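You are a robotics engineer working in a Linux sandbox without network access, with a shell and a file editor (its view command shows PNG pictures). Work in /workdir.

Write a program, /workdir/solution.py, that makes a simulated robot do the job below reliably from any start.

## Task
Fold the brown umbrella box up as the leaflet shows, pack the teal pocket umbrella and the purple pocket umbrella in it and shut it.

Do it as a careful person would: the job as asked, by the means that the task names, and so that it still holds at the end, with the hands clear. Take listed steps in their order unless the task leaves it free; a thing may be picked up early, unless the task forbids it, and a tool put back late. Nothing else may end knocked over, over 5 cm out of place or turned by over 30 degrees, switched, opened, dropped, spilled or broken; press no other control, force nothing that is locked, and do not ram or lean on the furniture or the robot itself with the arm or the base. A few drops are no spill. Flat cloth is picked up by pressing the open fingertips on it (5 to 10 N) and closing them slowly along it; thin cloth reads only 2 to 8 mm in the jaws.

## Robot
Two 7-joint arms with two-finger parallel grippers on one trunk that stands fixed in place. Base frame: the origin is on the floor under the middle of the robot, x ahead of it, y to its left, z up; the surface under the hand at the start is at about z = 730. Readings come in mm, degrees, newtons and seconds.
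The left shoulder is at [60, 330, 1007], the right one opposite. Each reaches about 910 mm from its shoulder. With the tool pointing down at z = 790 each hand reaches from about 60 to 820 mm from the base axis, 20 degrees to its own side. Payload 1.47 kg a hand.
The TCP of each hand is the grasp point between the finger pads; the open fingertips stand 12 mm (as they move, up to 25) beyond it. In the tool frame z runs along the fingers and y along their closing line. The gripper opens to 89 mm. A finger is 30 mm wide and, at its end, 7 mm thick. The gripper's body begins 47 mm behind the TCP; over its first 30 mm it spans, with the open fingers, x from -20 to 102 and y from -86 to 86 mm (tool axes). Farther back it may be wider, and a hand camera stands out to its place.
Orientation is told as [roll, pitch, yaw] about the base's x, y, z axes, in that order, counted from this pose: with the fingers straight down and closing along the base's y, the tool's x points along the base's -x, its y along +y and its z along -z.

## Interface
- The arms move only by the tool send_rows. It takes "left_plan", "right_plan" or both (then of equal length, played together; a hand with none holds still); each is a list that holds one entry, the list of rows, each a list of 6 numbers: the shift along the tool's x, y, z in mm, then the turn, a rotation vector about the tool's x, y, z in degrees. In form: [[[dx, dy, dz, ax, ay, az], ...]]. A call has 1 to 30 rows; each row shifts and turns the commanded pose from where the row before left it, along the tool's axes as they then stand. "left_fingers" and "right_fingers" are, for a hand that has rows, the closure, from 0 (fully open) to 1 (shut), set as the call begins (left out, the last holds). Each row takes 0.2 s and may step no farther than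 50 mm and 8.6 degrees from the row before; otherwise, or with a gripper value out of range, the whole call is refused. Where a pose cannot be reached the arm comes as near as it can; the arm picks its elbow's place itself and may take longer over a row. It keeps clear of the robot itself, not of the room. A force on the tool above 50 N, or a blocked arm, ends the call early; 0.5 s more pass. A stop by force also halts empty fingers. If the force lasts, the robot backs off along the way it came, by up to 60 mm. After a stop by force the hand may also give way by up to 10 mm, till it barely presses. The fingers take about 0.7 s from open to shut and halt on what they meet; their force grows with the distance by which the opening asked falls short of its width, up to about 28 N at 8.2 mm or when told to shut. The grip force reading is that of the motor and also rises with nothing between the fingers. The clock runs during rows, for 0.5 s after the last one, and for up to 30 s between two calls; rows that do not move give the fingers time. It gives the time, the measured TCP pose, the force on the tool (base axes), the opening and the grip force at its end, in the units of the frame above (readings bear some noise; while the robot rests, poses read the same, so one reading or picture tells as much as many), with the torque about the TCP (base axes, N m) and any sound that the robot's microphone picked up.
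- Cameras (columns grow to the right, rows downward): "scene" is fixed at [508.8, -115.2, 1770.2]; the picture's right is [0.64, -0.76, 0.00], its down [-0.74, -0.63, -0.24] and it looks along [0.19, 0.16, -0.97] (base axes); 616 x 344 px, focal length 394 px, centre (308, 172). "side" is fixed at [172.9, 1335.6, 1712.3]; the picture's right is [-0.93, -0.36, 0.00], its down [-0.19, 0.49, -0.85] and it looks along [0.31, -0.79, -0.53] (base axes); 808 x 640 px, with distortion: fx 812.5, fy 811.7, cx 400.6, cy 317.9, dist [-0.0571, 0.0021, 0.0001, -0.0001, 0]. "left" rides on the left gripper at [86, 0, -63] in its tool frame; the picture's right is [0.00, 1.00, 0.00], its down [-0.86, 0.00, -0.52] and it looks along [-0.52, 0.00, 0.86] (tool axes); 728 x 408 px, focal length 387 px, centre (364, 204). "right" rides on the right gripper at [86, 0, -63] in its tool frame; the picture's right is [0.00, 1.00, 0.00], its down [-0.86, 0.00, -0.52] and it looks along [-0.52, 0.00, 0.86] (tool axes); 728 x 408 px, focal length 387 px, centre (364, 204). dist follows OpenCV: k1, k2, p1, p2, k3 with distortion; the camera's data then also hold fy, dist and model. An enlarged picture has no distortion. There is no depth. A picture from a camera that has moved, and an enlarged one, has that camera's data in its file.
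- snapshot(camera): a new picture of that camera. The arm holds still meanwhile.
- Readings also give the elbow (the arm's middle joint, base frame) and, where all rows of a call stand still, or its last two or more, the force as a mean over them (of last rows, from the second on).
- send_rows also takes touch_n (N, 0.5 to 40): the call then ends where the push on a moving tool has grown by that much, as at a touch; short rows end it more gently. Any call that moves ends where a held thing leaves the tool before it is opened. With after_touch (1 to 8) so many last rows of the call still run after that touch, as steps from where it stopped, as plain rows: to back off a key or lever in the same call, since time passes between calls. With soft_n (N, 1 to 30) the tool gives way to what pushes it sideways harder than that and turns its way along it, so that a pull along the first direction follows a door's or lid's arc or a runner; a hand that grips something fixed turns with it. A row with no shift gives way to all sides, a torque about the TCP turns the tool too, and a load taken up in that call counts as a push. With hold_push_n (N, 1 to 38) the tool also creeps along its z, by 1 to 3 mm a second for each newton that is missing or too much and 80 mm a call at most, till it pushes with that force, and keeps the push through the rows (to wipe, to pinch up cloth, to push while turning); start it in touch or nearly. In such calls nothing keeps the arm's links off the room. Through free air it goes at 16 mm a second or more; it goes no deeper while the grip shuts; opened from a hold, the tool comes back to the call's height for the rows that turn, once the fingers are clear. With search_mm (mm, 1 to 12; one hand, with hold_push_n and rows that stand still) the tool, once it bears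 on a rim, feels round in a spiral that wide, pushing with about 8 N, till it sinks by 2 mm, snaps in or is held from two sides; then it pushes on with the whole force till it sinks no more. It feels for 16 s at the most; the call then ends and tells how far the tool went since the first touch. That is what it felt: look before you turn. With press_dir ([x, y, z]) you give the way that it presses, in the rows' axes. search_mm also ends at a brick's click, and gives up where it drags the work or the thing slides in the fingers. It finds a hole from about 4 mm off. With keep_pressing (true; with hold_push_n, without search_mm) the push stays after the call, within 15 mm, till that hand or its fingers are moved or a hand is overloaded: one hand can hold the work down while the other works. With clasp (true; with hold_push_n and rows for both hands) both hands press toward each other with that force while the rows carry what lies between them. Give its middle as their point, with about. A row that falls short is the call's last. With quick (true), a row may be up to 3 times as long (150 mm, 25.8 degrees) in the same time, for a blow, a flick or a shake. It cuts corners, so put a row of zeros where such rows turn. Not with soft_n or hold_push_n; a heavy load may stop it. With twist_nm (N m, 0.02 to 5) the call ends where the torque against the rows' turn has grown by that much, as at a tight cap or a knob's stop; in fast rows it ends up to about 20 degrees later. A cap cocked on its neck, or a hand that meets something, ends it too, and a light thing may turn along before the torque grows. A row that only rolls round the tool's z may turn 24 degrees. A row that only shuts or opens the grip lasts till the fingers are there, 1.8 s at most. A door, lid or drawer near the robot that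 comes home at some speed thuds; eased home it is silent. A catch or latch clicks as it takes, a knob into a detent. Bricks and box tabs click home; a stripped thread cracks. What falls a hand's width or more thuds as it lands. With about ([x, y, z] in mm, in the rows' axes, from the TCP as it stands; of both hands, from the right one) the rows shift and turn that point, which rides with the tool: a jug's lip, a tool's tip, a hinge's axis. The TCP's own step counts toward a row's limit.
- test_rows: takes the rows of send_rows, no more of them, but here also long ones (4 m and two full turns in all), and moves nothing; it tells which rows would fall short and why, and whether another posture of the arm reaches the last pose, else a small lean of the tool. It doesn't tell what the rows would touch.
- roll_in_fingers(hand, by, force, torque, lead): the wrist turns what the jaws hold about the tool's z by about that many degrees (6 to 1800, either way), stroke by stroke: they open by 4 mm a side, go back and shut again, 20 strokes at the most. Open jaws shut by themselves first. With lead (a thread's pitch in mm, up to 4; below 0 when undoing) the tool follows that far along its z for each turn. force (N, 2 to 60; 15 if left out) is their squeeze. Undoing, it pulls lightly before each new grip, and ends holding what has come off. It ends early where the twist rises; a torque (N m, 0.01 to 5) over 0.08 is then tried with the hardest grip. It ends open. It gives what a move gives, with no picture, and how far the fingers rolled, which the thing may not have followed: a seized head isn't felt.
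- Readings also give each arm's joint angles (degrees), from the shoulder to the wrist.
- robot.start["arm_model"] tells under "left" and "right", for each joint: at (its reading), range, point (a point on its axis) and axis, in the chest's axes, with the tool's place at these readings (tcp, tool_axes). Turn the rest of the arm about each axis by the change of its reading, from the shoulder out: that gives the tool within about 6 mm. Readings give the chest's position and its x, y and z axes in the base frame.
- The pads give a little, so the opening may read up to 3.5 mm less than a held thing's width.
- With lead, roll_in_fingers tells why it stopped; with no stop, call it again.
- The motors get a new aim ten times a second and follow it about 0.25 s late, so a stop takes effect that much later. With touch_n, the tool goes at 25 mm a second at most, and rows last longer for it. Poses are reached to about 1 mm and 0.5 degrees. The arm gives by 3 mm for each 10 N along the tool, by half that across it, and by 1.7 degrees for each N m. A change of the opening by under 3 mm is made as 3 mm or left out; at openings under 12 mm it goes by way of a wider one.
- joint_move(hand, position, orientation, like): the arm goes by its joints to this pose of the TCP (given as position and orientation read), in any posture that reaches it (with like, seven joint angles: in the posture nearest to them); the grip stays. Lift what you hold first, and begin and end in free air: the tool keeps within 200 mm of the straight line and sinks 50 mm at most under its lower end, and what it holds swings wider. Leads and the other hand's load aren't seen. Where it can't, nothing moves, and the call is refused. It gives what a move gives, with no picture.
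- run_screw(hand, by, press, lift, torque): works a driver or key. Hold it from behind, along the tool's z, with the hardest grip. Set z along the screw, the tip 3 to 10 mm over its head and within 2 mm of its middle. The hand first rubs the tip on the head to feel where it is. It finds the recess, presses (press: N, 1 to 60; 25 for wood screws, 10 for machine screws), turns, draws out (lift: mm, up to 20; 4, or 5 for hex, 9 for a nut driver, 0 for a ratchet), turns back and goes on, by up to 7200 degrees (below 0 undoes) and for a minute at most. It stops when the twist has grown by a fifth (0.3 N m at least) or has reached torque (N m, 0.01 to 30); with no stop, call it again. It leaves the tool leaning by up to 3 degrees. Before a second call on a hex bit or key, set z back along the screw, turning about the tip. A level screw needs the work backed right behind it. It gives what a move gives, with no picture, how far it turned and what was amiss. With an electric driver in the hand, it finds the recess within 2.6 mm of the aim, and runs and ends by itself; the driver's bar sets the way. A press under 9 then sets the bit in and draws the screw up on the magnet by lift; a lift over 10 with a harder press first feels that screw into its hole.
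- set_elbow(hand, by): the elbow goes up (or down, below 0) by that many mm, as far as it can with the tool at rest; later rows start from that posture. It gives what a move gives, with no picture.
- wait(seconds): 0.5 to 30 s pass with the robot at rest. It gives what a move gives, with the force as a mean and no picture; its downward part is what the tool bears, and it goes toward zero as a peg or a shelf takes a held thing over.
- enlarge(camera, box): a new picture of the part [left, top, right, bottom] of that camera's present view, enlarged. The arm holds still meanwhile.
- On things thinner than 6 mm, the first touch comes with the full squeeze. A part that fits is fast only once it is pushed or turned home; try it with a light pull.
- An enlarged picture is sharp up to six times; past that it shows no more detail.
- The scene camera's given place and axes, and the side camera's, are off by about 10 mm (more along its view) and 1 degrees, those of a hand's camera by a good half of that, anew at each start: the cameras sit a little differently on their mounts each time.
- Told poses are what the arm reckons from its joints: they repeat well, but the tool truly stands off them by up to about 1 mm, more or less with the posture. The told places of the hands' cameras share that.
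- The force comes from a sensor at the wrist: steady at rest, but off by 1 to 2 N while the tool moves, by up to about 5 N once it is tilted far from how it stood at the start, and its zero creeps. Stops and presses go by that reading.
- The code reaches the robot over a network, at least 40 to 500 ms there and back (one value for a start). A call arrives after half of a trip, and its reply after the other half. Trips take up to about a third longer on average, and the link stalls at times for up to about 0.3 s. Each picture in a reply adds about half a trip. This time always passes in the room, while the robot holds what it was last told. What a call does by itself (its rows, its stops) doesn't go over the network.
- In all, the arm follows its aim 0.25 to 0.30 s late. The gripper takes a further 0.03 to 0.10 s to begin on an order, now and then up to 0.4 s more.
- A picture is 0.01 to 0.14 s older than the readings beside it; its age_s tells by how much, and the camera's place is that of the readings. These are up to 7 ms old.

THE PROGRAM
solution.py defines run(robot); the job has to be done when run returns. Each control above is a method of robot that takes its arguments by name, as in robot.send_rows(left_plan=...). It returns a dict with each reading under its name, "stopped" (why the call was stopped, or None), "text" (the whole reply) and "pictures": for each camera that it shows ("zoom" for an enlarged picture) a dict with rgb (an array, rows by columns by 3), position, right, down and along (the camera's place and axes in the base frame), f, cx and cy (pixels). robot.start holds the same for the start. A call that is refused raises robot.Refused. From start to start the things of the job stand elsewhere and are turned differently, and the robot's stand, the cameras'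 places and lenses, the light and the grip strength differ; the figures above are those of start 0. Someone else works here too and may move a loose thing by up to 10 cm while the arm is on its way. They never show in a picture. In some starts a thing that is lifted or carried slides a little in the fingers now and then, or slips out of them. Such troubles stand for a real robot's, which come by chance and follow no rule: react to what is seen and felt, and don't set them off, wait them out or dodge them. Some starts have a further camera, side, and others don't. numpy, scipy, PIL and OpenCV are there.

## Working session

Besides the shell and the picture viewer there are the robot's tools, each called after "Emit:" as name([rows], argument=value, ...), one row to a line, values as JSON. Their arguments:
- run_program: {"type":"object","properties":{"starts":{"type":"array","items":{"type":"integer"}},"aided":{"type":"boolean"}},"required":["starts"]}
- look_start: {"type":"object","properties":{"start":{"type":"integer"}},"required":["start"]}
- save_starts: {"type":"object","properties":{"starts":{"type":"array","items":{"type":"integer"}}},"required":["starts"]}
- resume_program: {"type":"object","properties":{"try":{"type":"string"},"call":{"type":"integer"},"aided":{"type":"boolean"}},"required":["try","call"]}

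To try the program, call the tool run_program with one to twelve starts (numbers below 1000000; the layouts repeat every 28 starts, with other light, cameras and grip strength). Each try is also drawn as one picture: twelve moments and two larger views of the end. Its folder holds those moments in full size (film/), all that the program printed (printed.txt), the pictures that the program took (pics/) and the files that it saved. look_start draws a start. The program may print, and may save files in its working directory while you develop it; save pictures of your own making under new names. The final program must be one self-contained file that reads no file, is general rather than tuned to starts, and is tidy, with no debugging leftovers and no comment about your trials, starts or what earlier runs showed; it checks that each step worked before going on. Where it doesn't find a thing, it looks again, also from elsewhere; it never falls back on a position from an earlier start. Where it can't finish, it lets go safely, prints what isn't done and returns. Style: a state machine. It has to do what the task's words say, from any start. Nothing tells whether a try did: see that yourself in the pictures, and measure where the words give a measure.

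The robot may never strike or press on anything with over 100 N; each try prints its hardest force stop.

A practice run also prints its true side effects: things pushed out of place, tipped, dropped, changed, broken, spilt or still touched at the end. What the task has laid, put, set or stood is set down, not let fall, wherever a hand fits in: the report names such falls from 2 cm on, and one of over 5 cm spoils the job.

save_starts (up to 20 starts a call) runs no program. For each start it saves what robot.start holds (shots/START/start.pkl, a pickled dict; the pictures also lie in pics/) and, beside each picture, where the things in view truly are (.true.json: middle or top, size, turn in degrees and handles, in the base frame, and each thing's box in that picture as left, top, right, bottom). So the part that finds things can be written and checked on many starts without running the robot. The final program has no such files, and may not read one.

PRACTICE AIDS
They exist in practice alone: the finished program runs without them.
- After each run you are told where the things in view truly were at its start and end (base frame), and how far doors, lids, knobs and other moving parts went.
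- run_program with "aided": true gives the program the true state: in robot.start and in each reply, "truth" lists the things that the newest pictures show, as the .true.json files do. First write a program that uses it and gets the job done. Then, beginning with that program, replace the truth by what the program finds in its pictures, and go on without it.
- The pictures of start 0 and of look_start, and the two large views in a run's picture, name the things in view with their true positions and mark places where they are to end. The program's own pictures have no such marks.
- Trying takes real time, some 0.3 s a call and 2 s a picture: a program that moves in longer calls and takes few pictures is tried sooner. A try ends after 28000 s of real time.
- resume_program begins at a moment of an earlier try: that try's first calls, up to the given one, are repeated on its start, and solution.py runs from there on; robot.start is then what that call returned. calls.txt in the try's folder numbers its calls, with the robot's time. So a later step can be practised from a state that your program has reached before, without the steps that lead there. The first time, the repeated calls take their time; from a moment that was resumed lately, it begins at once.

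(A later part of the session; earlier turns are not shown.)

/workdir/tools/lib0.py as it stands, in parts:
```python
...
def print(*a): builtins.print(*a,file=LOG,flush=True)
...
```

```bash
mkdir -p /workdir/src && cd /workdir && cat > src/a_head.py <<'E'
"""Fold the umbrella box, pack both umbrellas and shut it.

Box frame: origin under the middle of the base, u toward the lid, v to its left, z up.
Lengths are in mm, angles in degrees, forces in N.
"""
import re
from collections import Counter

import cv2
import numpy as np
from scipy.ndimage import map_coordinates, uniform_filter1d
from scipy.spatial.transform import Rotation

HANDS = ('left', 'right')
SIGN = {'left': 1, 'right': -1}
OTHER = {'left': 'right', 'right': 'left'}
UP = np.array([0.0, 0.0, 1.0])


class Trouble(Exception):
    """A step did not work out."""


def turned(vector):
    return Rotation.from_rotvec(vector, degrees=True).as_matrix()


def about_z(angle):
    return turned([0, 0, angle])


def heading(angle):
    return np.array([np.cos(np.radians(angle)), np.sin(np.radians(angle))])


def wrapped(angle, period=360):
    return (angle + period / 2) % period - period / 2


E
cat > src/b_model.py <<'E'
# ---------------------------------------------------------------- shapes

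CARD = 2.6
MID = CARD / 2
SIDE_V, EAR_U, WALL_U, WING_V, FLAP_U = 101.5, 63.2, 66.6, 97.0, 232.6
WALL_HEIGHT = 45.5


def mirrored(half):
    return half + [(u, -v) for u, v in reversed(half)]


def blank():
    """The panels, parents first: (parent, point on the crease, way to the free edge, outline)."""
    panels = {
        'base': (None, None, None, mirrored([(-WALL_U, SIDE_V), (WALL_U, SIDE_V)])),
        'front wall': ('base', (-WALL_U, 0), (-1, 0), mirrored([(-109.5, 102.8), (-WALL_U, 102.8)])),
        'wall top': ('front wall', (-109.5, 0), (-1, 0), mirrored([(-116.5, 99), (-109.5, 99)])),
        'inner wall': ('wall top', (-116.5, 0), (-1, 0), mirrored([(-156, 95), (-116.5, 98)])),
        'back wall': ('base', (WALL_U, 0), (1, 0), mirrored([(WALL_U, 102.8), (109.7, 102.8)])),
        'lid': ('back wall', (109.7, 0), (1, 0), mirrored([(109.7, WING_V), (FLAP_U, WING_V)])),
        'flap': ('lid', (FLAP_U, 0), (1, 0), mirrored([(FLAP_U, 94), (267, 83)])),
    }
    for hand, s in SIGN.items():
        def flipped(outline):
            return [(u, s * v) for u, v in outline]
        side = hand + ' side'
        panels[side] = ('base', (0, s * SIDE_V), (0, s), flipped(
            [(-EAR_U, SIDE_V), (-EAR_U, 144.5), (EAR_U, 144.5), (EAR_U, SIDE_V)]))
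        panels[hand + ' front ear'] = (side, (-EAR_U, 0), (-1, 0), flipped(
            [(-EAR_U, 104), (-117, 104), (-117, 142), (-EAR_U, 142)]))
        panels[hand + ' back ear'] = (side, (EAR_U, 0), (1, 0), flipped(
            [(EAR_U, 104), (112, 104), (112, 142), (EAR_U, 142)]))
        panels[hand + ' wing'] = ('lid', (0, s * WING_V), (0, s), flipped(
            [(114, WING_V), (152, 130), (213, 130), (225, 99)]))
        panels[hand + ' tab'] = ('inner wall', None, None, flipped(
            [(-156, 40), (-159, 40), (-159, 72), (-156, 72)]))
    return panels


PANELS = blank()


def panel_frames(folds):
    """Where each panel lies in the box frame, as (rotation, shift) of its flat outline."""
    frames = {None: (np.eye(3), np.zeros(3))}
    for name, (parent, point, way, _) in PANELS.items():
        axes, shift = frames[parent]
        if folds.get(name):
            pivot = np.array([*point, MID])
            bend = turned(np.array([way[1], -way[0], 0]) * folds[name])
            axes, shift = axes @ bend, shift + axes @ (pivot - bend @ pivot)
        frames[name] = axes, shift
    return frames


def box_solids(folds):
    frames = panel_frames(folds)
    return [np.array([(u, v, z) for z in (0, CARD) for u, v in panel[3]]) @ frames[name][0].T + frames[name][1]
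            for name, panel in PANELS.items()]


def placed(points, place):
    """Points of a thing's own frame in the base frame; place is (x, y, z, yaw)."""
    return np.asarray(points, float) @ about_z(place[3]).T + place[:3]


E
cat > src/c_vision.py <<'E'
# ---------------------------------------------------------------- seeing

# Colours as (log red/green, log green/blue); the things' are counted from the table's.
TABLE_COLOUR = np.array([-0.12, 0.11])
COLOURS = {'card': (0.27, 0.18), 'teal': (-0.48, -0.12), 'purple': (0.38, -0.56)}


class View:
    """A picture, its camera and how much each pixel looks like the table or a thing."""

    def __init__(self, picture, mount):
        self.f = picture['f']
        self.centre = np.array([picture['cx'], picture['cy']]) - 0.5
        self.position = np.array(picture['position'], float)
        self.axes = Rotation.from_matrix(np.array([picture[k] for k in ('right', 'down', 'along')]).T).as_matrix()
        self.mount = mount
        smooth = cv2.GaussianBlur(picture['rgb'].astype(np.float32), (0, 0), 0.9) + 4
        self.grey = smooth.mean(axis=2)
        self.size = np.array(self.grey.shape[::-1])
        colour = np.log(smooth[..., :2] / smooth[..., 1:])
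        table = TABLE_COLOUR
        for width in (0.13, 0.08, 0.05):
            near = (np.linalg.norm(colour - table, axis=2) < width) & (self.grey > 70)
            if near.mean() > 0.01:
                table = np.median(colour[near], axis=0)
        self.colour = (colour - table).astype(np.float32)
        self.table = (np.linalg.norm(self.colour, axis=2) < 0.085) & (self.grey > 40)

    def likeness(self, thing):
        """0 on the table, about 1 on the thing."""
        colour = np.array(COLOURS[thing], np.float32)
        return self.colour @ colour / (colour @ colour)

    def mask(self, thing):
        colour = np.array(COLOURS[thing], np.float32)
        along = self.likeness(thing)
        across = np.abs(self.colour @ colour[::-1].dot(np.diag([1, -1])) / (colour @ colour))
        return (along > 0.6) & (across < 0.4 * along) & (self.grey > 22)

    def camera(self, mount=None):
        mount = self.mount if mount is None else mount
        return self.position + self.axes @ mount[:3], self.axes @ turned(mount[3:])

    def pixels(self, points, mount=None):
        position, axes = self.camera(mount)
        local = (points - position) @ axes
        depth = np.where(local[..., 2:] > 10, local[..., 2:], np.nan)
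        return self.centre + self.f * local[..., :2] / depth

    def on_plane(self, pixels, z):
        position, axes = self.camera()
        rays = np.c_[(pixels - self.centre) / self.f, np.ones(len(pixels))] @ axes.T
        return position + rays * (z - position[2]) / rays[:, 2:]

    def inside(self, pixels, margin=0):
        return ((pixels >= margin) & (pixels <= self.size - 1 - margin)).all(axis=-1)

    def sample(self, image, pixels):
        pixels = np.nan_to_num(pixels, nan=-9.0)
        return map_coordinates(image.astype(np.float32), [pixels[..., 1], pixels[..., 0]], order=1, cval=0)

    def drawn(self, solids):
        """The pixels that convex solids, given by their corners' pixels, cover."""
        image = np.zeros(self.grey.shape, np.uint8)
        for corners in solids:
            if np.isfinite(corners).all():
                cv2.fillConvexPoly(image, cv2.convexHull(np.round(corners * 8).astype(np.int32)), 1, shift=3)
        return image


def outline(view, solids):
    """Points on the silhouette, each a share of the way between two corners, with the outward normal."""
    first, second, share, normals, offset = [], [], [], [], 0
    for corners in solids:
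        if np.isfinite(corners).all():
            hull = cv2.convexHull(corners.astype(np.float32), returnPoints=False)[:, 0]
            for i, j in zip(hull, np.roll(hull, -1)):
                step = corners[j] - corners[i]
                count = int(min(np.linalg.norm(step), 3000) / 6)
                if count:
                    first += [offset + i] * count
                    second += [offset + j] * count
                    share += list((np.arange(count) + 0.5) / count)
                    normals += [np.array([step[1], -step[0]]) / np.linalg.norm(step)] * count
        offset += len(corners)
    first, second = np.array(first, int), np.array(second, int)
    share, normals = np.array(share).reshape(-1, 1), np.array(normals).reshape(-1, 2)
    corners = np.vstack(solids)
    points = corners[first] * (1 - share) + corners[second] * share
    covered = view.drawn(solids)
    keep = view.inside(points, 6)
    for distance in (2.5, 6):
        keep &= view.sample(covered, points + distance * normals) < 0.1
    return first[keep], second[keep], share[keep], normals[keep], points[keep]


def nearest_edges(view, thing, points, normals, reach):
    """How far along each normal the thing gives way to the table (nan where it doesn't),
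    and whether the picture there tells either way."""
    steps = np.arange(-reach - 4, reach + 5)
    lines = points[:, None] + steps[None, :, None] * normals[:, None]
    level = view.sample(view.likeness(thing), lines) - 0.5
    body, table = view.sample(view.mask(thing), lines) > 0.5, view.sample(view.table, lines) > 0.5
    before, after = level[:, 4:-4], level[:, 5:-3]
    edge = (before > 0) & (after <= 0) & (body[:, 1:-7] | body[:, 2:-6]) & table[:, 8:]
    offsets = np.where(edge, steps[4:-4] + before / np.maximum(before - after, 1e-6), np.inf)
    offsets = offsets[np.arange(len(points)), np.abs(offsets).argmin(axis=1)]
    telling = table[:, reach] | (body[:, reach + 8] & body[:, reach]) | (np.abs(offsets) < 3)
    return np.where(np.isfinite(offsets), offsets, np.nan), telling


def fit(views, thing, project, start, spread, reaches=(24, 12, 6, 4)):
    """Move a model's parameters till its silhouette lies on the thing's.

    project(parameters, view) gives the pixels of the solids' corners. Returns the parameters, their
    uncertainty, and for each view the share of its outline that agrees.
    """
    start, spread = np.array(start, float), np.array(spread, float)
    x = start.copy()
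    for reach in reaches:
        slopes, misses, agreement = [], [], []
        for view in views:
            solids = project(x, view)
            first, second, share, normals, points = outline(view, solids)
            offsets, telling = nearest_edges(view, thing, points, normals, reach)
            agreement.append((np.abs(offsets) < 2.5).sum() / max(telling.sum(), 20))
            shifts = [np.vstack(project(x + change, view)) - np.vstack(solids) for change in np.eye(len(x)) * 0.01]
            slope = np.array([((d[first] * (1 - share) + d[second] * share) * normals).sum(axis=1) for d in shifts]).T / 0.01
            found = np.isfinite(offsets) & np.isfinite(slope).all(axis=1)
            slopes.append(slope[found])
            misses.append(offsets[found])
        slope, miss = np.vstack(slopes), np.concatenate(misses)
        step = np.zeros(len(x))
        for width in (reach, reach / 2, reach / 4, reach / 5):
            weight = 0.2 / (1 + ((miss - slope @ step) / width) ** 2) ** 2
            information = slope.T @ (slope * weight[:, None]) + np.diag(spread ** -2)
            step = np.linalg.solve(information, slope.T @ (miss * weight) + (start - x) / spread ** 2)
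        x += step
    return x, np.sqrt(np.diag(np.linalg.inv(information))), np.array(agreement)


E
cat > tools/vt.py <<'E'
import sys,pickle,json,glob,os
exec(''.join(open('/workdir/src/'+f).read() for f in sorted(os.listdir('/workdir/src')) if f.endswith('.py')))
from PIL import Image
np.set_printoptions(suppress=True,precision=2,linewidth=200)
def load(path):
    p=pickle.load(open(path+'.pkl','rb')); p['rgb']=np.array(Image.open(path+'.png').convert('RGB')); return p
E
cat > /tmp/t1.py <<'E'
exec(open('/workdir/tools/vt.py').read())
import time
for st,pl in ((6,(475,56,730,0)),(7,(524,27,730,0))):
    m=np.zeros(6); P=[load(f'/workdir/runs/010_start{st}/v{i}') for i in range(9)]; V=[View(p,m) for p in P]
    S=box_solids({})
    def project(x,v): return [v.pixels(placed(s,x[:4]),x[4:]) for s in S]
    t=time.time(); x,sd,ag=fit(V,'card',project,[*pl,*m],[20,20,.5,5,5,5,5,.7,.7,.7],(30,20,12,6,4,4)); print(x,sd,ag,time.time()-t)
    m[:]=x[4:]
    for v in V:
        y,sd,ag=fit([v],'card',lambda y,v:[v.pixels(placed(s,[y[0],y[1],x[2],y[2]])) for s in S],x[[0,1,3]],[20,20,5]); print('  ',v.position,v.axes[:,2],y,sd,ag)
    pickle.dump(x,open(f'/tmp/cal{st}.pkl','wb'))
E
python3 /tmp/t1.py; python3 - <<'E'
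import json,glob
print({t['centre'][2] for f in glob.glob('/workdir/shots/*/pics/*.true.json') for t in json.load(open(f))['things'] if t['name']=='brown umbrella box'})
E
```

```text
[474.19  55.97 730.15  -0.49   2.14  -1.01 -10.85   0.18   0.35   0.12] [0.11 0.12 0.45 0.06 0.35 0.36 0.49 0.07 0.06 0.07] [0.9  0.92 0.69 0.85 0.73 0.77 0.95 0.76 0.89] 0.8654656410217285
   [ 365.1   55.3 1030.4] [ 0.2  -0.   -0.98] [473.97  55.75  -0.47] [0.25 0.44 0.2 ] [0.89]
   [354.  115.8 920.7] [ 0.1   0.   -0.99] [474.16  56.34  -0.49] [0.15 0.39 0.14] [0.9]
   [470.3 116.1 920.6] [ 0.27 -0.   -0.96] [476.56  56.06  -0.39] [0.38 0.19 0.13] [0.72]
   [ 524.7   22.6 1030.8] [-0.    0.11 -0.99] [474.42  55.74  -0.71] [0.24 0.29 0.11] [0.86]
   [633.5  93.9 920.8] [ 0.16  0.11 -0.98] [474.67  55.91   0.19] [0.29 0.67 0.23] [0.78]
   [599.  -23.4 991.1] [ 0.24  0.28 -0.93] [475.2   56.01  -0.48] [0.3  0.7  0.23] [0.8]
   [ 442.5   55.6 1031.1] [-0.06 -0.   -1.  ] [473.42  55.37  -0.46] [0.3  0.27 0.15] [0.95]
   [656.4  95.4 951. ] [-0.  0. -1.] [474.21  56.82  -0.34] [0.18 0.47 0.16] [0.69]
   [ 524.6  184.6 1060.9] [ 0.   -0.37 -0.93] [474.1   55.86  -0.37] [0.29 0.32 0.15] [0.9]
[523.21  27.59 730.19  -0.48  -0.27   7.14   2.17   0.51   0.25  -0.12] [0.1  0.12 0.44 0.06 0.31 0.34 0.49 0.07 0.05 0.07] [0.86 0.9  0.61 0.87 0.61 0.79 0.99 0.64 0.89] 1.2144863605499268
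   [ 413.9   27.3 1031.1] [ 0.2  -0.   -0.98] [522.97  27.78  -0.4 ] [0.24 0.43 0.19] [0.88]
   [402.9  86.8 921. ] [ 0.11 -0.   -0.99] [523.16  28.27  -0.42] [0.13 0.35 0.13] [0.9]
   [519.2  86.8 922. ] [ 0.27 -0.   -0.96] [526.11  27.58  -0.38] [0.36 0.18 0.14] [0.72]
   [ 574.2   -7.  1031.3] [ 0.    0.11 -0.99] [523.39  27.09  -0.66] [0.21 0.25 0.1 ] [0.83]
   [682.8  64.8 921.4] [ 0.16  0.11 -0.98] [523.26  29.3   -0.15] [0.25 0.81 0.25] [0.69]
   [648.1 -52.3 991.8] [ 0.24  0.28 -0.93] [523.65  28.78  -0.26] [0.28 0.81 0.24] [0.75]
   [ 491.6   27.4 1031.4] [-0.06 -0.   -1.  ] [522.52  27.34  -0.34] [0.29 0.27 0.15] [1.]
   [705.8  67.1 951.5] [-0.  0. -1.] [523.18  28.56  -0.35] [0.16 0.5  0.15] [0.64]
   [ 574.1  155.  1061.4] [-0.   -0.36 -0.93] [523.42  27.18  -0.39] [0.26 0.3  0.16] [0.91]
{731.0}
```

```bash
cd /workdir; cat > /tmp/t2.py <<'E'
exec(open('/workdir/tools/vt.py').read())
st=6; x=pickle.load(open(f'/tmp/cal{st}.pkl','rb')); m=x[4:]
def ortho(i,u0,u1,v0,v1,k=6):
    p=load(f'/workdir/runs/010_start{st}/v{i}'); v=View(p,m)
    U,Vv=np.meshgrid(np.arange(u0,u1,1/k),np.arange(v1,v0,-1/k))
    px=v.pixels(placed(np.stack([U,Vv,U*0+2.6],-1),x[:4])).astype(np.float32)
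    im=cv2.remap(p['rgb'],px[...,0],px[...,1],cv2.INTER_CUBIC)
    for n,pa in PANELS.items():
        q=np.array([((a-u0)*k,(v1-b)*k) for a,b in pa[3]]); cv2.polylines(im,[np.round(q*8).astype(np.int32)],True,(255,0,255),1,cv2.LINE_AA,3)
    for a in range(-200,300,10):
        if u0<=a<u1: cv2.putText(im,str(a),(int((a-u0)*k)-10,12),0,.35,(0,0,0)); cv2.line(im,(int((a-u0)*k),14),(int((a-u0)*k),22),(0,0,0))
        if v0<=a<v1: cv2.putText(im,str(a),(0,int((v1-a)*k)+3),0,.35,(0,0,0)); cv2.line(im,(24,int((v1-a)*k)),(32,int((v1-a)*k)),(0,0,0))
    return im
A=np.hstack([ortho(1,-170,-20,25,155),ortho(2,-20,130,25,155)]); B=np.hstack([ortho(4,50,200,25,155),ortho(7,130,280,25,155)])
Image.fromarray(np.vstack([A,B])).save('/workdir/view/a.png')
E
python3 /tmp/t2.py
```

```text
(no output)
```

View /workdir/view/a.png

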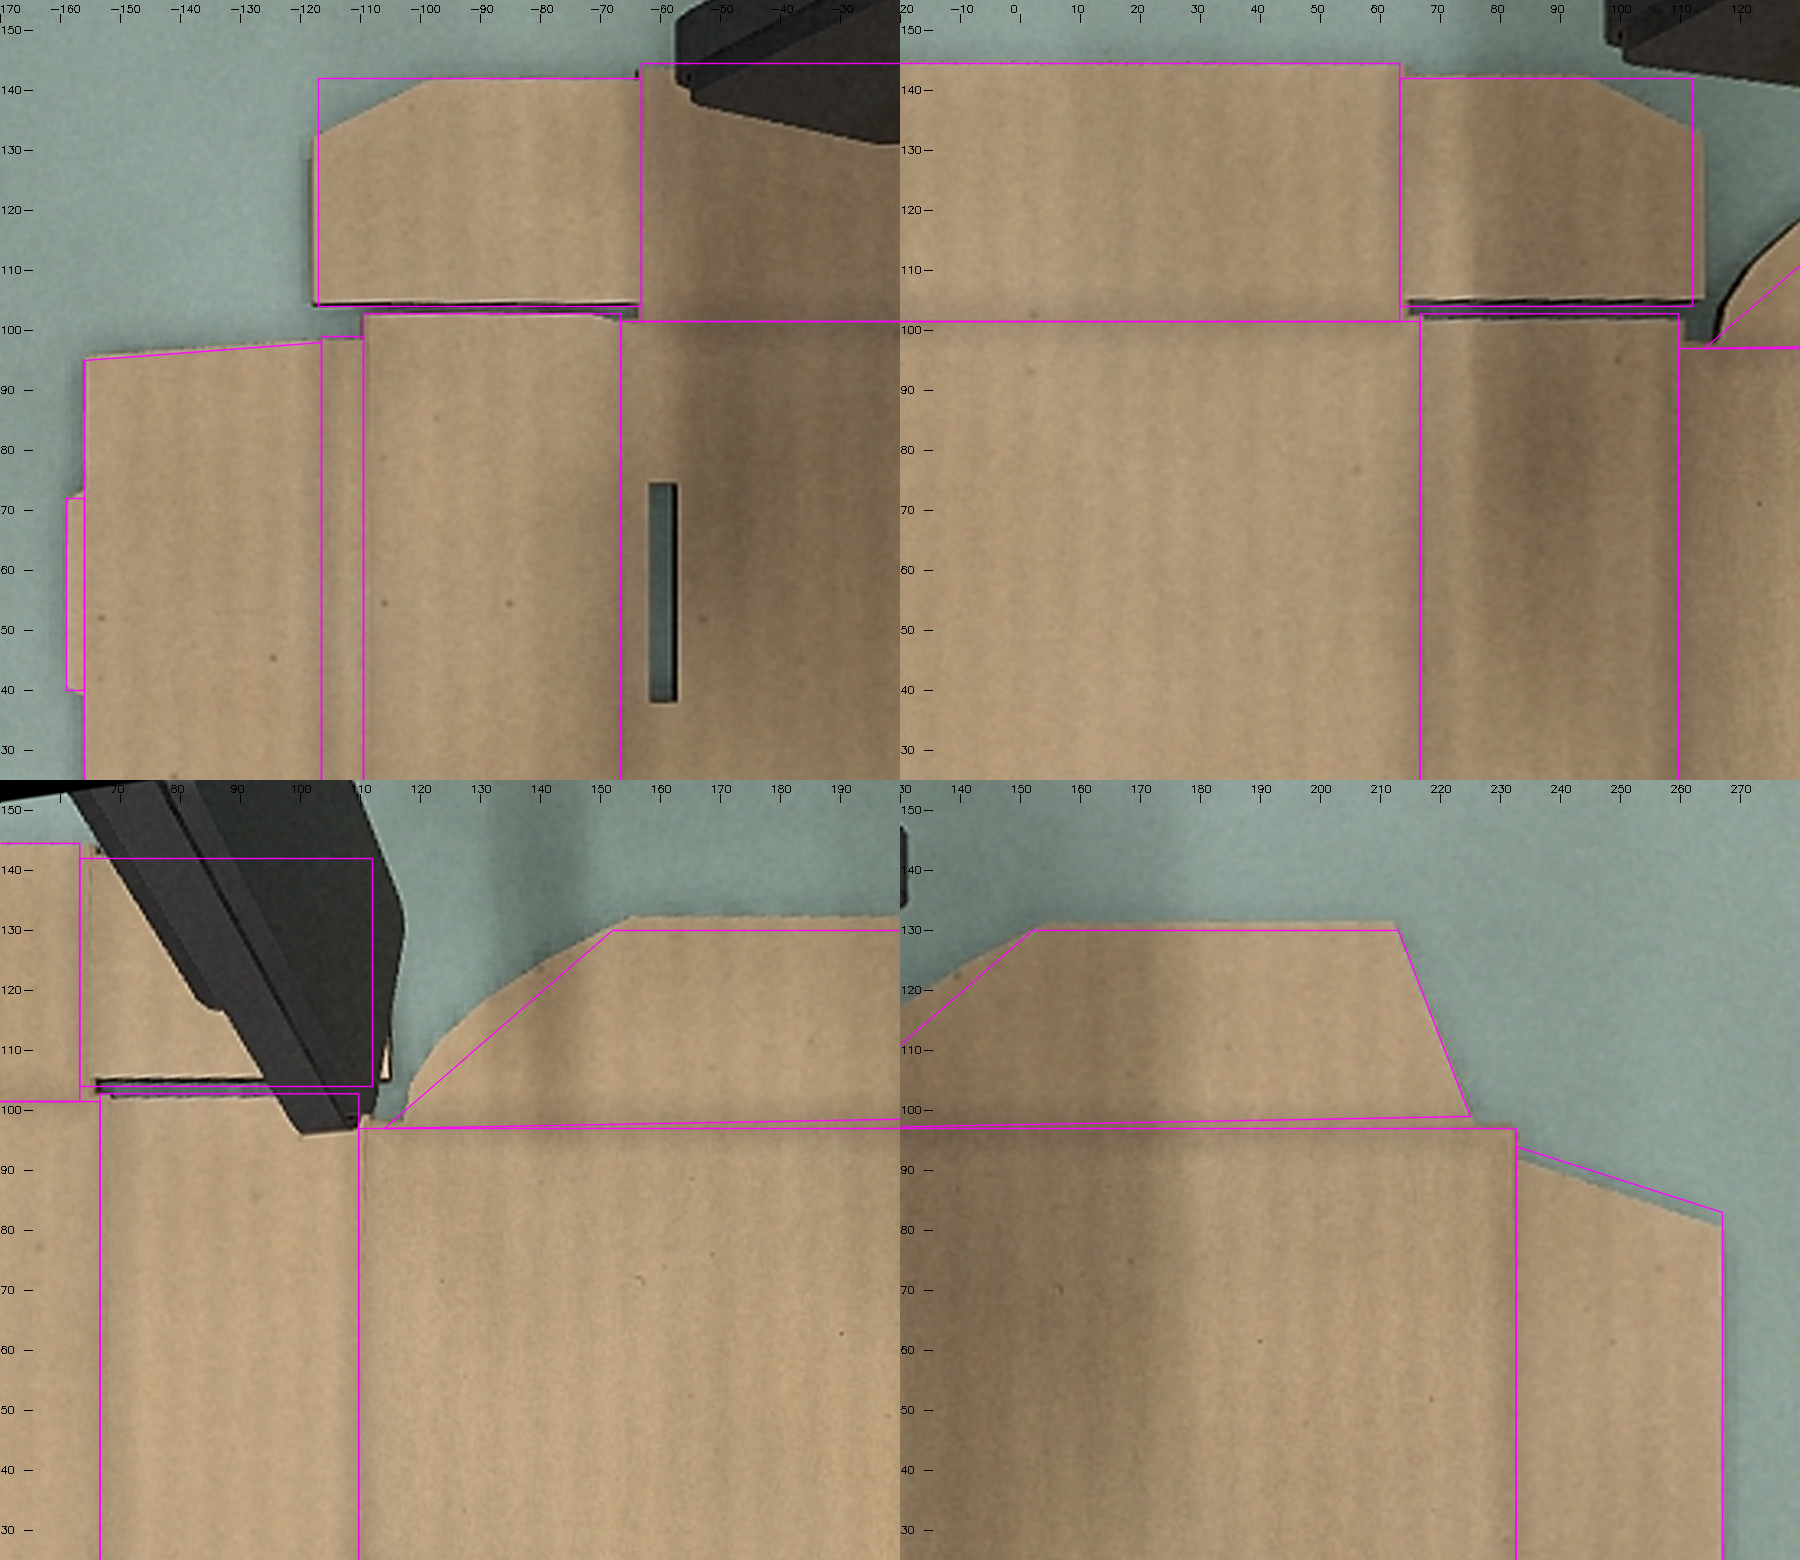

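```bash
cd /workdir && ls && for f in src/*.py; do echo "#### $f"; cat $f; done
```

```text
exp.py
exp_side.py
pics
runs
shots
solution.py
src
start0
tools
view
#### src/a_head.py
"""Fold the umbrella box, pack both umbrellas and shut it.

Box frame: origin under the middle of the base, u toward the lid, v to its left, z up.
Lengths are in mm, angles in degrees, forces in N.
"""
import re
from collections import Counter

import cv2
import numpy as np
from scipy.ndimage import map_coordinates, uniform_filter1d
from scipy.spatial.transform import Rotation

HANDS = ('left', 'right')
SIGN = {'left': 1, 'right': -1}
OTHER = {'left': 'right', 'right': 'left'}
UP = np.array([0.0, 0.0, 1.0])


class Trouble(Exception):
    """A step did not work out."""


def turned(vector):
    return Rotation.from_rotvec(vector, degrees=True).as_matrix()


def about_z(angle):
    return turned([0, 0, angle])


def heading(angle):
    return np.array([np.cos(np.radians(angle)), np.sin(np.radians(angle))])


def wrapped(angle, period=360):
    return (angle + period / 2) % period - period / 2


#### src/b_model.py
# ---------------------------------------------------------------- shapes

CARD = 2.6
MID = CARD / 2
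SIDE_V, EAR_U, WALL_U, WING_V, FLAP_U = 101.5, 63.2, 66.6, 97.0, 232.6
WALL_HEIGHT = 45.5


def mirrored(half):
    return half + [(u, -v) for u, v in reversed(half)]


def blank():
    """The panels, parents first: (parent, point on the crease, way to the free edge, outline)."""
    panels = {
        'base': (None, None, None, mirrored([(-WALL_U, SIDE_V), (WALL_U, SIDE_V)])),
        'front wall': ('base', (-WALL_U, 0), (-1, 0), mirrored([(-109.5, 102.8), (-WALL_U, 102.8)])),
        'wall top': ('front wall', (-109.5, 0), (-1, 0), mirrored([(-116.5, 99), (-109.5, 99)])),
        'inner wall': ('wall top', (-116.5, 0), (-1, 0), mirrored([(-156, 95), (-116.5, 98)])),
        'back wall': ('base', (WALL_U, 0), (1, 0), mirrored([(WALL_U, 102.8), (109.7, 102.8)])),
        'lid': ('back wall', (109.7, 0), (1, 0), mirrored([(109.7, WING_V), (FLAP_U, WING_V)])),
        'flap': ('lid', (FLAP_U, 0), (1, 0), mirrored([(FLAP_U, 94), (267, 83)])),
    }
    for hand, s in SIGN.items():
        def flipped(outline):
            return [(u, s * v) for u, v in outline]
        side = hand + ' side'
        panels[side] = ('base', (0, s * SIDE_V), (0, s), flipped(
            [(-EAR_U, SIDE_V), (-EAR_U, 144.5), (EAR_U, 144.5), (EAR_U, SIDE_V)]))
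        panels[hand + ' front ear'] = (side, (-EAR_U, 0), (-1, 0), flipped(
            [(-EAR_U, 104), (-117, 104), (-117, 142), (-EAR_U, 142)]))
        panels[hand + ' back ear'] = (side, (EAR_U, 0), (1, 0), flipped(
            [(EAR_U, 104), (112, 104), (112, 142), (EAR_U, 142)]))
        panels[hand + ' wing'] = ('lid', (0, s * WING_V), (0, s), flipped(
            [(114, WING_V), (152, 130), (213, 130), (225, 99)]))
        panels[hand + ' tab'] = ('inner wall', None, None, flipped(
            [(-156, 40), (-159, 40), (-159, 72), (-156, 72)]))
    return panels


PANELS = blank()


def panel_frames(folds):
    """Where each panel lies in the box frame, as (rotation, shift) of its flat outline."""
    frames = {None: (np.eye(3), np.zeros(3))}
    for name, (parent, point, way, _) in PANELS.items():
        axes, shift = frames[parent]
        if folds.get(name):
            pivot = np.array([*point, MID])
            bend = turned(np.array([way[1], -way[0], 0]) * folds[name])
            axes, shift = axes @ bend, shift + axes @ (pivot - bend @ pivot)
        frames[name] = axes, shift
    return frames


def box_solids(folds):
    frames = panel_frames(folds)
    return [np.array([(u, v, z) for z in (0, CARD) for u, v in panel[3]]) @ frames[name][0].T + frames[name][1]
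            for name, panel in PANELS.items()]


def placed(points, place):
    """Points of a thing's own frame in the base frame; place is (x, y, z, yaw)."""
    return np.asarray(points, float) @ about_z(place[3]).T + place[:3]


#### src/c_vision.py
# ---------------------------------------------------------------- seeing

# Colours as (log red/green, log green/blue); the things' are counted from the table's.
TABLE_COLOUR = np.array([-0.12, 0.11])
COLOURS = {'card': (0.27, 0.18), 'teal': (-0.48, -0.12), 'purple': (0.38, -0.56)}


class View:
    """A picture, its camera and how much each pixel looks like the table or a thing."""

    def __init__(self, picture, mount):
        self.f = picture['f']
        self.centre = np.array([picture['cx'], picture['cy']]) - 0.5
        self.position = np.array(picture['position'], float)
        self.axes = Rotation.from_matrix(np.array([picture[k] for k in ('right', 'down', 'along')]).T).as_matrix()
        self.mount = mount
        smooth = cv2.GaussianBlur(picture['rgb'].astype(np.float32), (0, 0), 0.9) + 4
        self.grey = smooth.mean(axis=2)
        self.size = np.array(self.grey.shape[::-1])
        colour = np.log(smooth[..., :2] / smooth[..., 1:])
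        table = TABLE_COLOUR
        for width in (0.13, 0.08, 0.05):
            near = (np.linalg.norm(colour - table, axis=2) < width) & (self.grey > 70)
            if near.mean() > 0.01:
                table = np.median(colour[near], axis=0)
        self.colour = (colour - table).astype(np.float32)
        self.table = (np.linalg.norm(self.colour, axis=2) < 0.085) & (self.grey > 40)

    def likeness(self, thing):
        """0 on the table, about 1 on the thing."""
        colour = np.array(COLOURS[thing], np.float32)
        return self.colour @ colour / (colour @ colour)

    def mask(self, thing):
        colour = np.array(COLOURS[thing], np.float32)
        along = self.likeness(thing)
        across = np.abs(self.colour @ colour[::-1].dot(np.diag([1, -1])) / (colour @ colour))
        return (along > 0.6) & (across < 0.4 * along) & (self.grey > 22)

    def camera(self, mount=None):
        mount = self.mount if mount is None else mount
        return self.position + self.axes @ mount[:3], self.axes @ turned(mount[3:])

    def pixels(self, points, mount=None):
        position, axes = self.camera(mount)
        local = (points - position) @ axes
        depth = np.where(local[..., 2:] > 10, local[..., 2:], np.nan)
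        return self.centre + self.f * local[..., :2] / depth

    def on_plane(self, pixels, z):
        position, axes = self.camera()
        rays = np.c_[(pixels - self.centre) / self.f, np.ones(len(pixels))] @ axes.T
        return position + rays * (z - position[2]) / rays[:, 2:]

    def inside(self, pixels, margin=0):
        return ((pixels >= margin) & (pixels <= self.size - 1 - margin)).all(axis=-1)

    def sample(self, image, pixels):
        pixels = np.nan_to_num(pixels, nan=-9.0)
        return map_coordinates(image.astype(np.float32), [pixels[..., 1], pixels[..., 0]], order=1, cval=0)

    def drawn(self, solids):
        """The pixels that convex solids, given by their corners' pixels, cover."""
        image = np.zeros(self.grey.shape, np.uint8)
        for corners in solids:
            if np.isfinite(corners).all():
                cv2.fillConvexPoly(image, cv2.convexHull(np.round(corners * 8).astype(np.int32)), 1, shift=3)
        return image


def outline(view, solids):
    """Points on the silhouette, each a share of the way between two corners, with the outward normal."""
    first, second, share, normals, offset = [], [], [], [], 0
    for corners in solids:
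        if np.isfinite(corners).all():
            hull = cv2.convexHull(corners.astype(np.float32), returnPoints=False)[:, 0]
            for i, j in zip(hull, np.roll(hull, -1)):
                step = corners[j] - corners[i]
                count = int(min(np.linalg.norm(step), 3000) / 6)
                if count:
                    first += [offset + i] * count
                    second += [offset + j] * count
                    share += list((np.arange(count) + 0.5) / count)
                    normals += [np.array([step[1], -step[0]]) / np.linalg.norm(step)] * count
        offset += len(corners)
    first, second = np.array(first, int), np.array(second, int)
    share, normals = np.array(share).reshape(-1, 1), np.array(normals).reshape(-1, 2)
    corners = np.vstack(solids)
    points = corners[first] * (1 - share) + corners[second] * share
    covered = view.drawn(solids)
    keep = view.inside(points, 6)
    for distance in (2.5, 6):
        keep &= view.sample(covered, points + distance * normals) < 0.1
    return first[keep], second[keep], share[keep], normals[keep], points[keep]


def nearest_edges(view, thing, points, normals, reach):
    """How far along each normal the thing gives way to the table (nan where it doesn't),
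    and whether the picture there tells either way."""
    steps = np.arange(-reach - 4, reach + 5)
    lines = points[:, None] + steps[None, :, None] * normals[:, None]
    level = view.sample(view.likeness(thing), lines) - 0.5
    body, table = view.sample(view.mask(thing), lines) > 0.5, view.sample(view.table, lines) > 0.5
    before, after = level[:, 4:-4], level[:, 5:-3]
    edge = (before > 0) & (after <= 0) & (body[:, 1:-7] | body[:, 2:-6]) & table[:, 8:]
    offsets = np.where(edge, steps[4:-4] + before / np.maximum(before - after, 1e-6), np.inf)
    offsets = offsets[np.arange(len(points)), np.abs(offsets).argmin(axis=1)]
    telling = table[:, reach] | (body[:, reach + 8] & body[:, reach]) | (np.abs(offsets) < 3)
    return np.where(np.isfinite(offsets), offsets, np.nan), telling


def fit(views, thing, project, start, spread, reaches=(24, 12, 6, 4)):
    """Move a model's parameters till its silhouette lies on the thing's.

    project(parameters, view) gives the pixels of the solids' corners. Returns the parameters, their
    uncertainty, and for each view the share of its outline that agrees.
    """
    start, spread = np.array(start, float), np.array(spread, float)
    x = start.copy()
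    for reach in reaches:
        slopes, misses, agreement = [], [], []
        for view in views:
            solids = project(x, view)
            first, second, share, normals, points = outline(view, solids)
            offsets, telling = nearest_edges(view, thing, points, normals, reach)
            agreement.append((np.abs(offsets) < 2.5).sum() / max(telling.sum(), 20))
            shifts = [np.vstack(project(x + change, view)) - np.vstack(solids) for change in np.eye(len(x)) * 0.01]
            slope = np.array([((d[first] * (1 - share) + d[second] * share) * normals).sum(axis=1) for d in shifts]).T / 0.01
            found = np.isfinite(offsets) & np.isfinite(slope).all(axis=1)
            slopes.append(slope[found])
            misses.append(offsets[found])
        slope, miss = np.vstack(slopes), np.concatenate(misses)
        step = np.zeros(len(x))
        for width in (reach, reach / 2, reach / 4, reach / 5):
            weight = 0.2 / (1 + ((miss - slope @ step) / width) ** 2) ** 2
            information = slope.T @ (slope * weight[:, None]) + np.diag(spread ** -2)
            step = np.linalg.solve(information, slope.T @ (miss * weight) + (start - x) / spread ** 2)
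        x += step
    return x, np.sqrt(np.diag(np.linalg.inv(information))), np.array(agreement)
```

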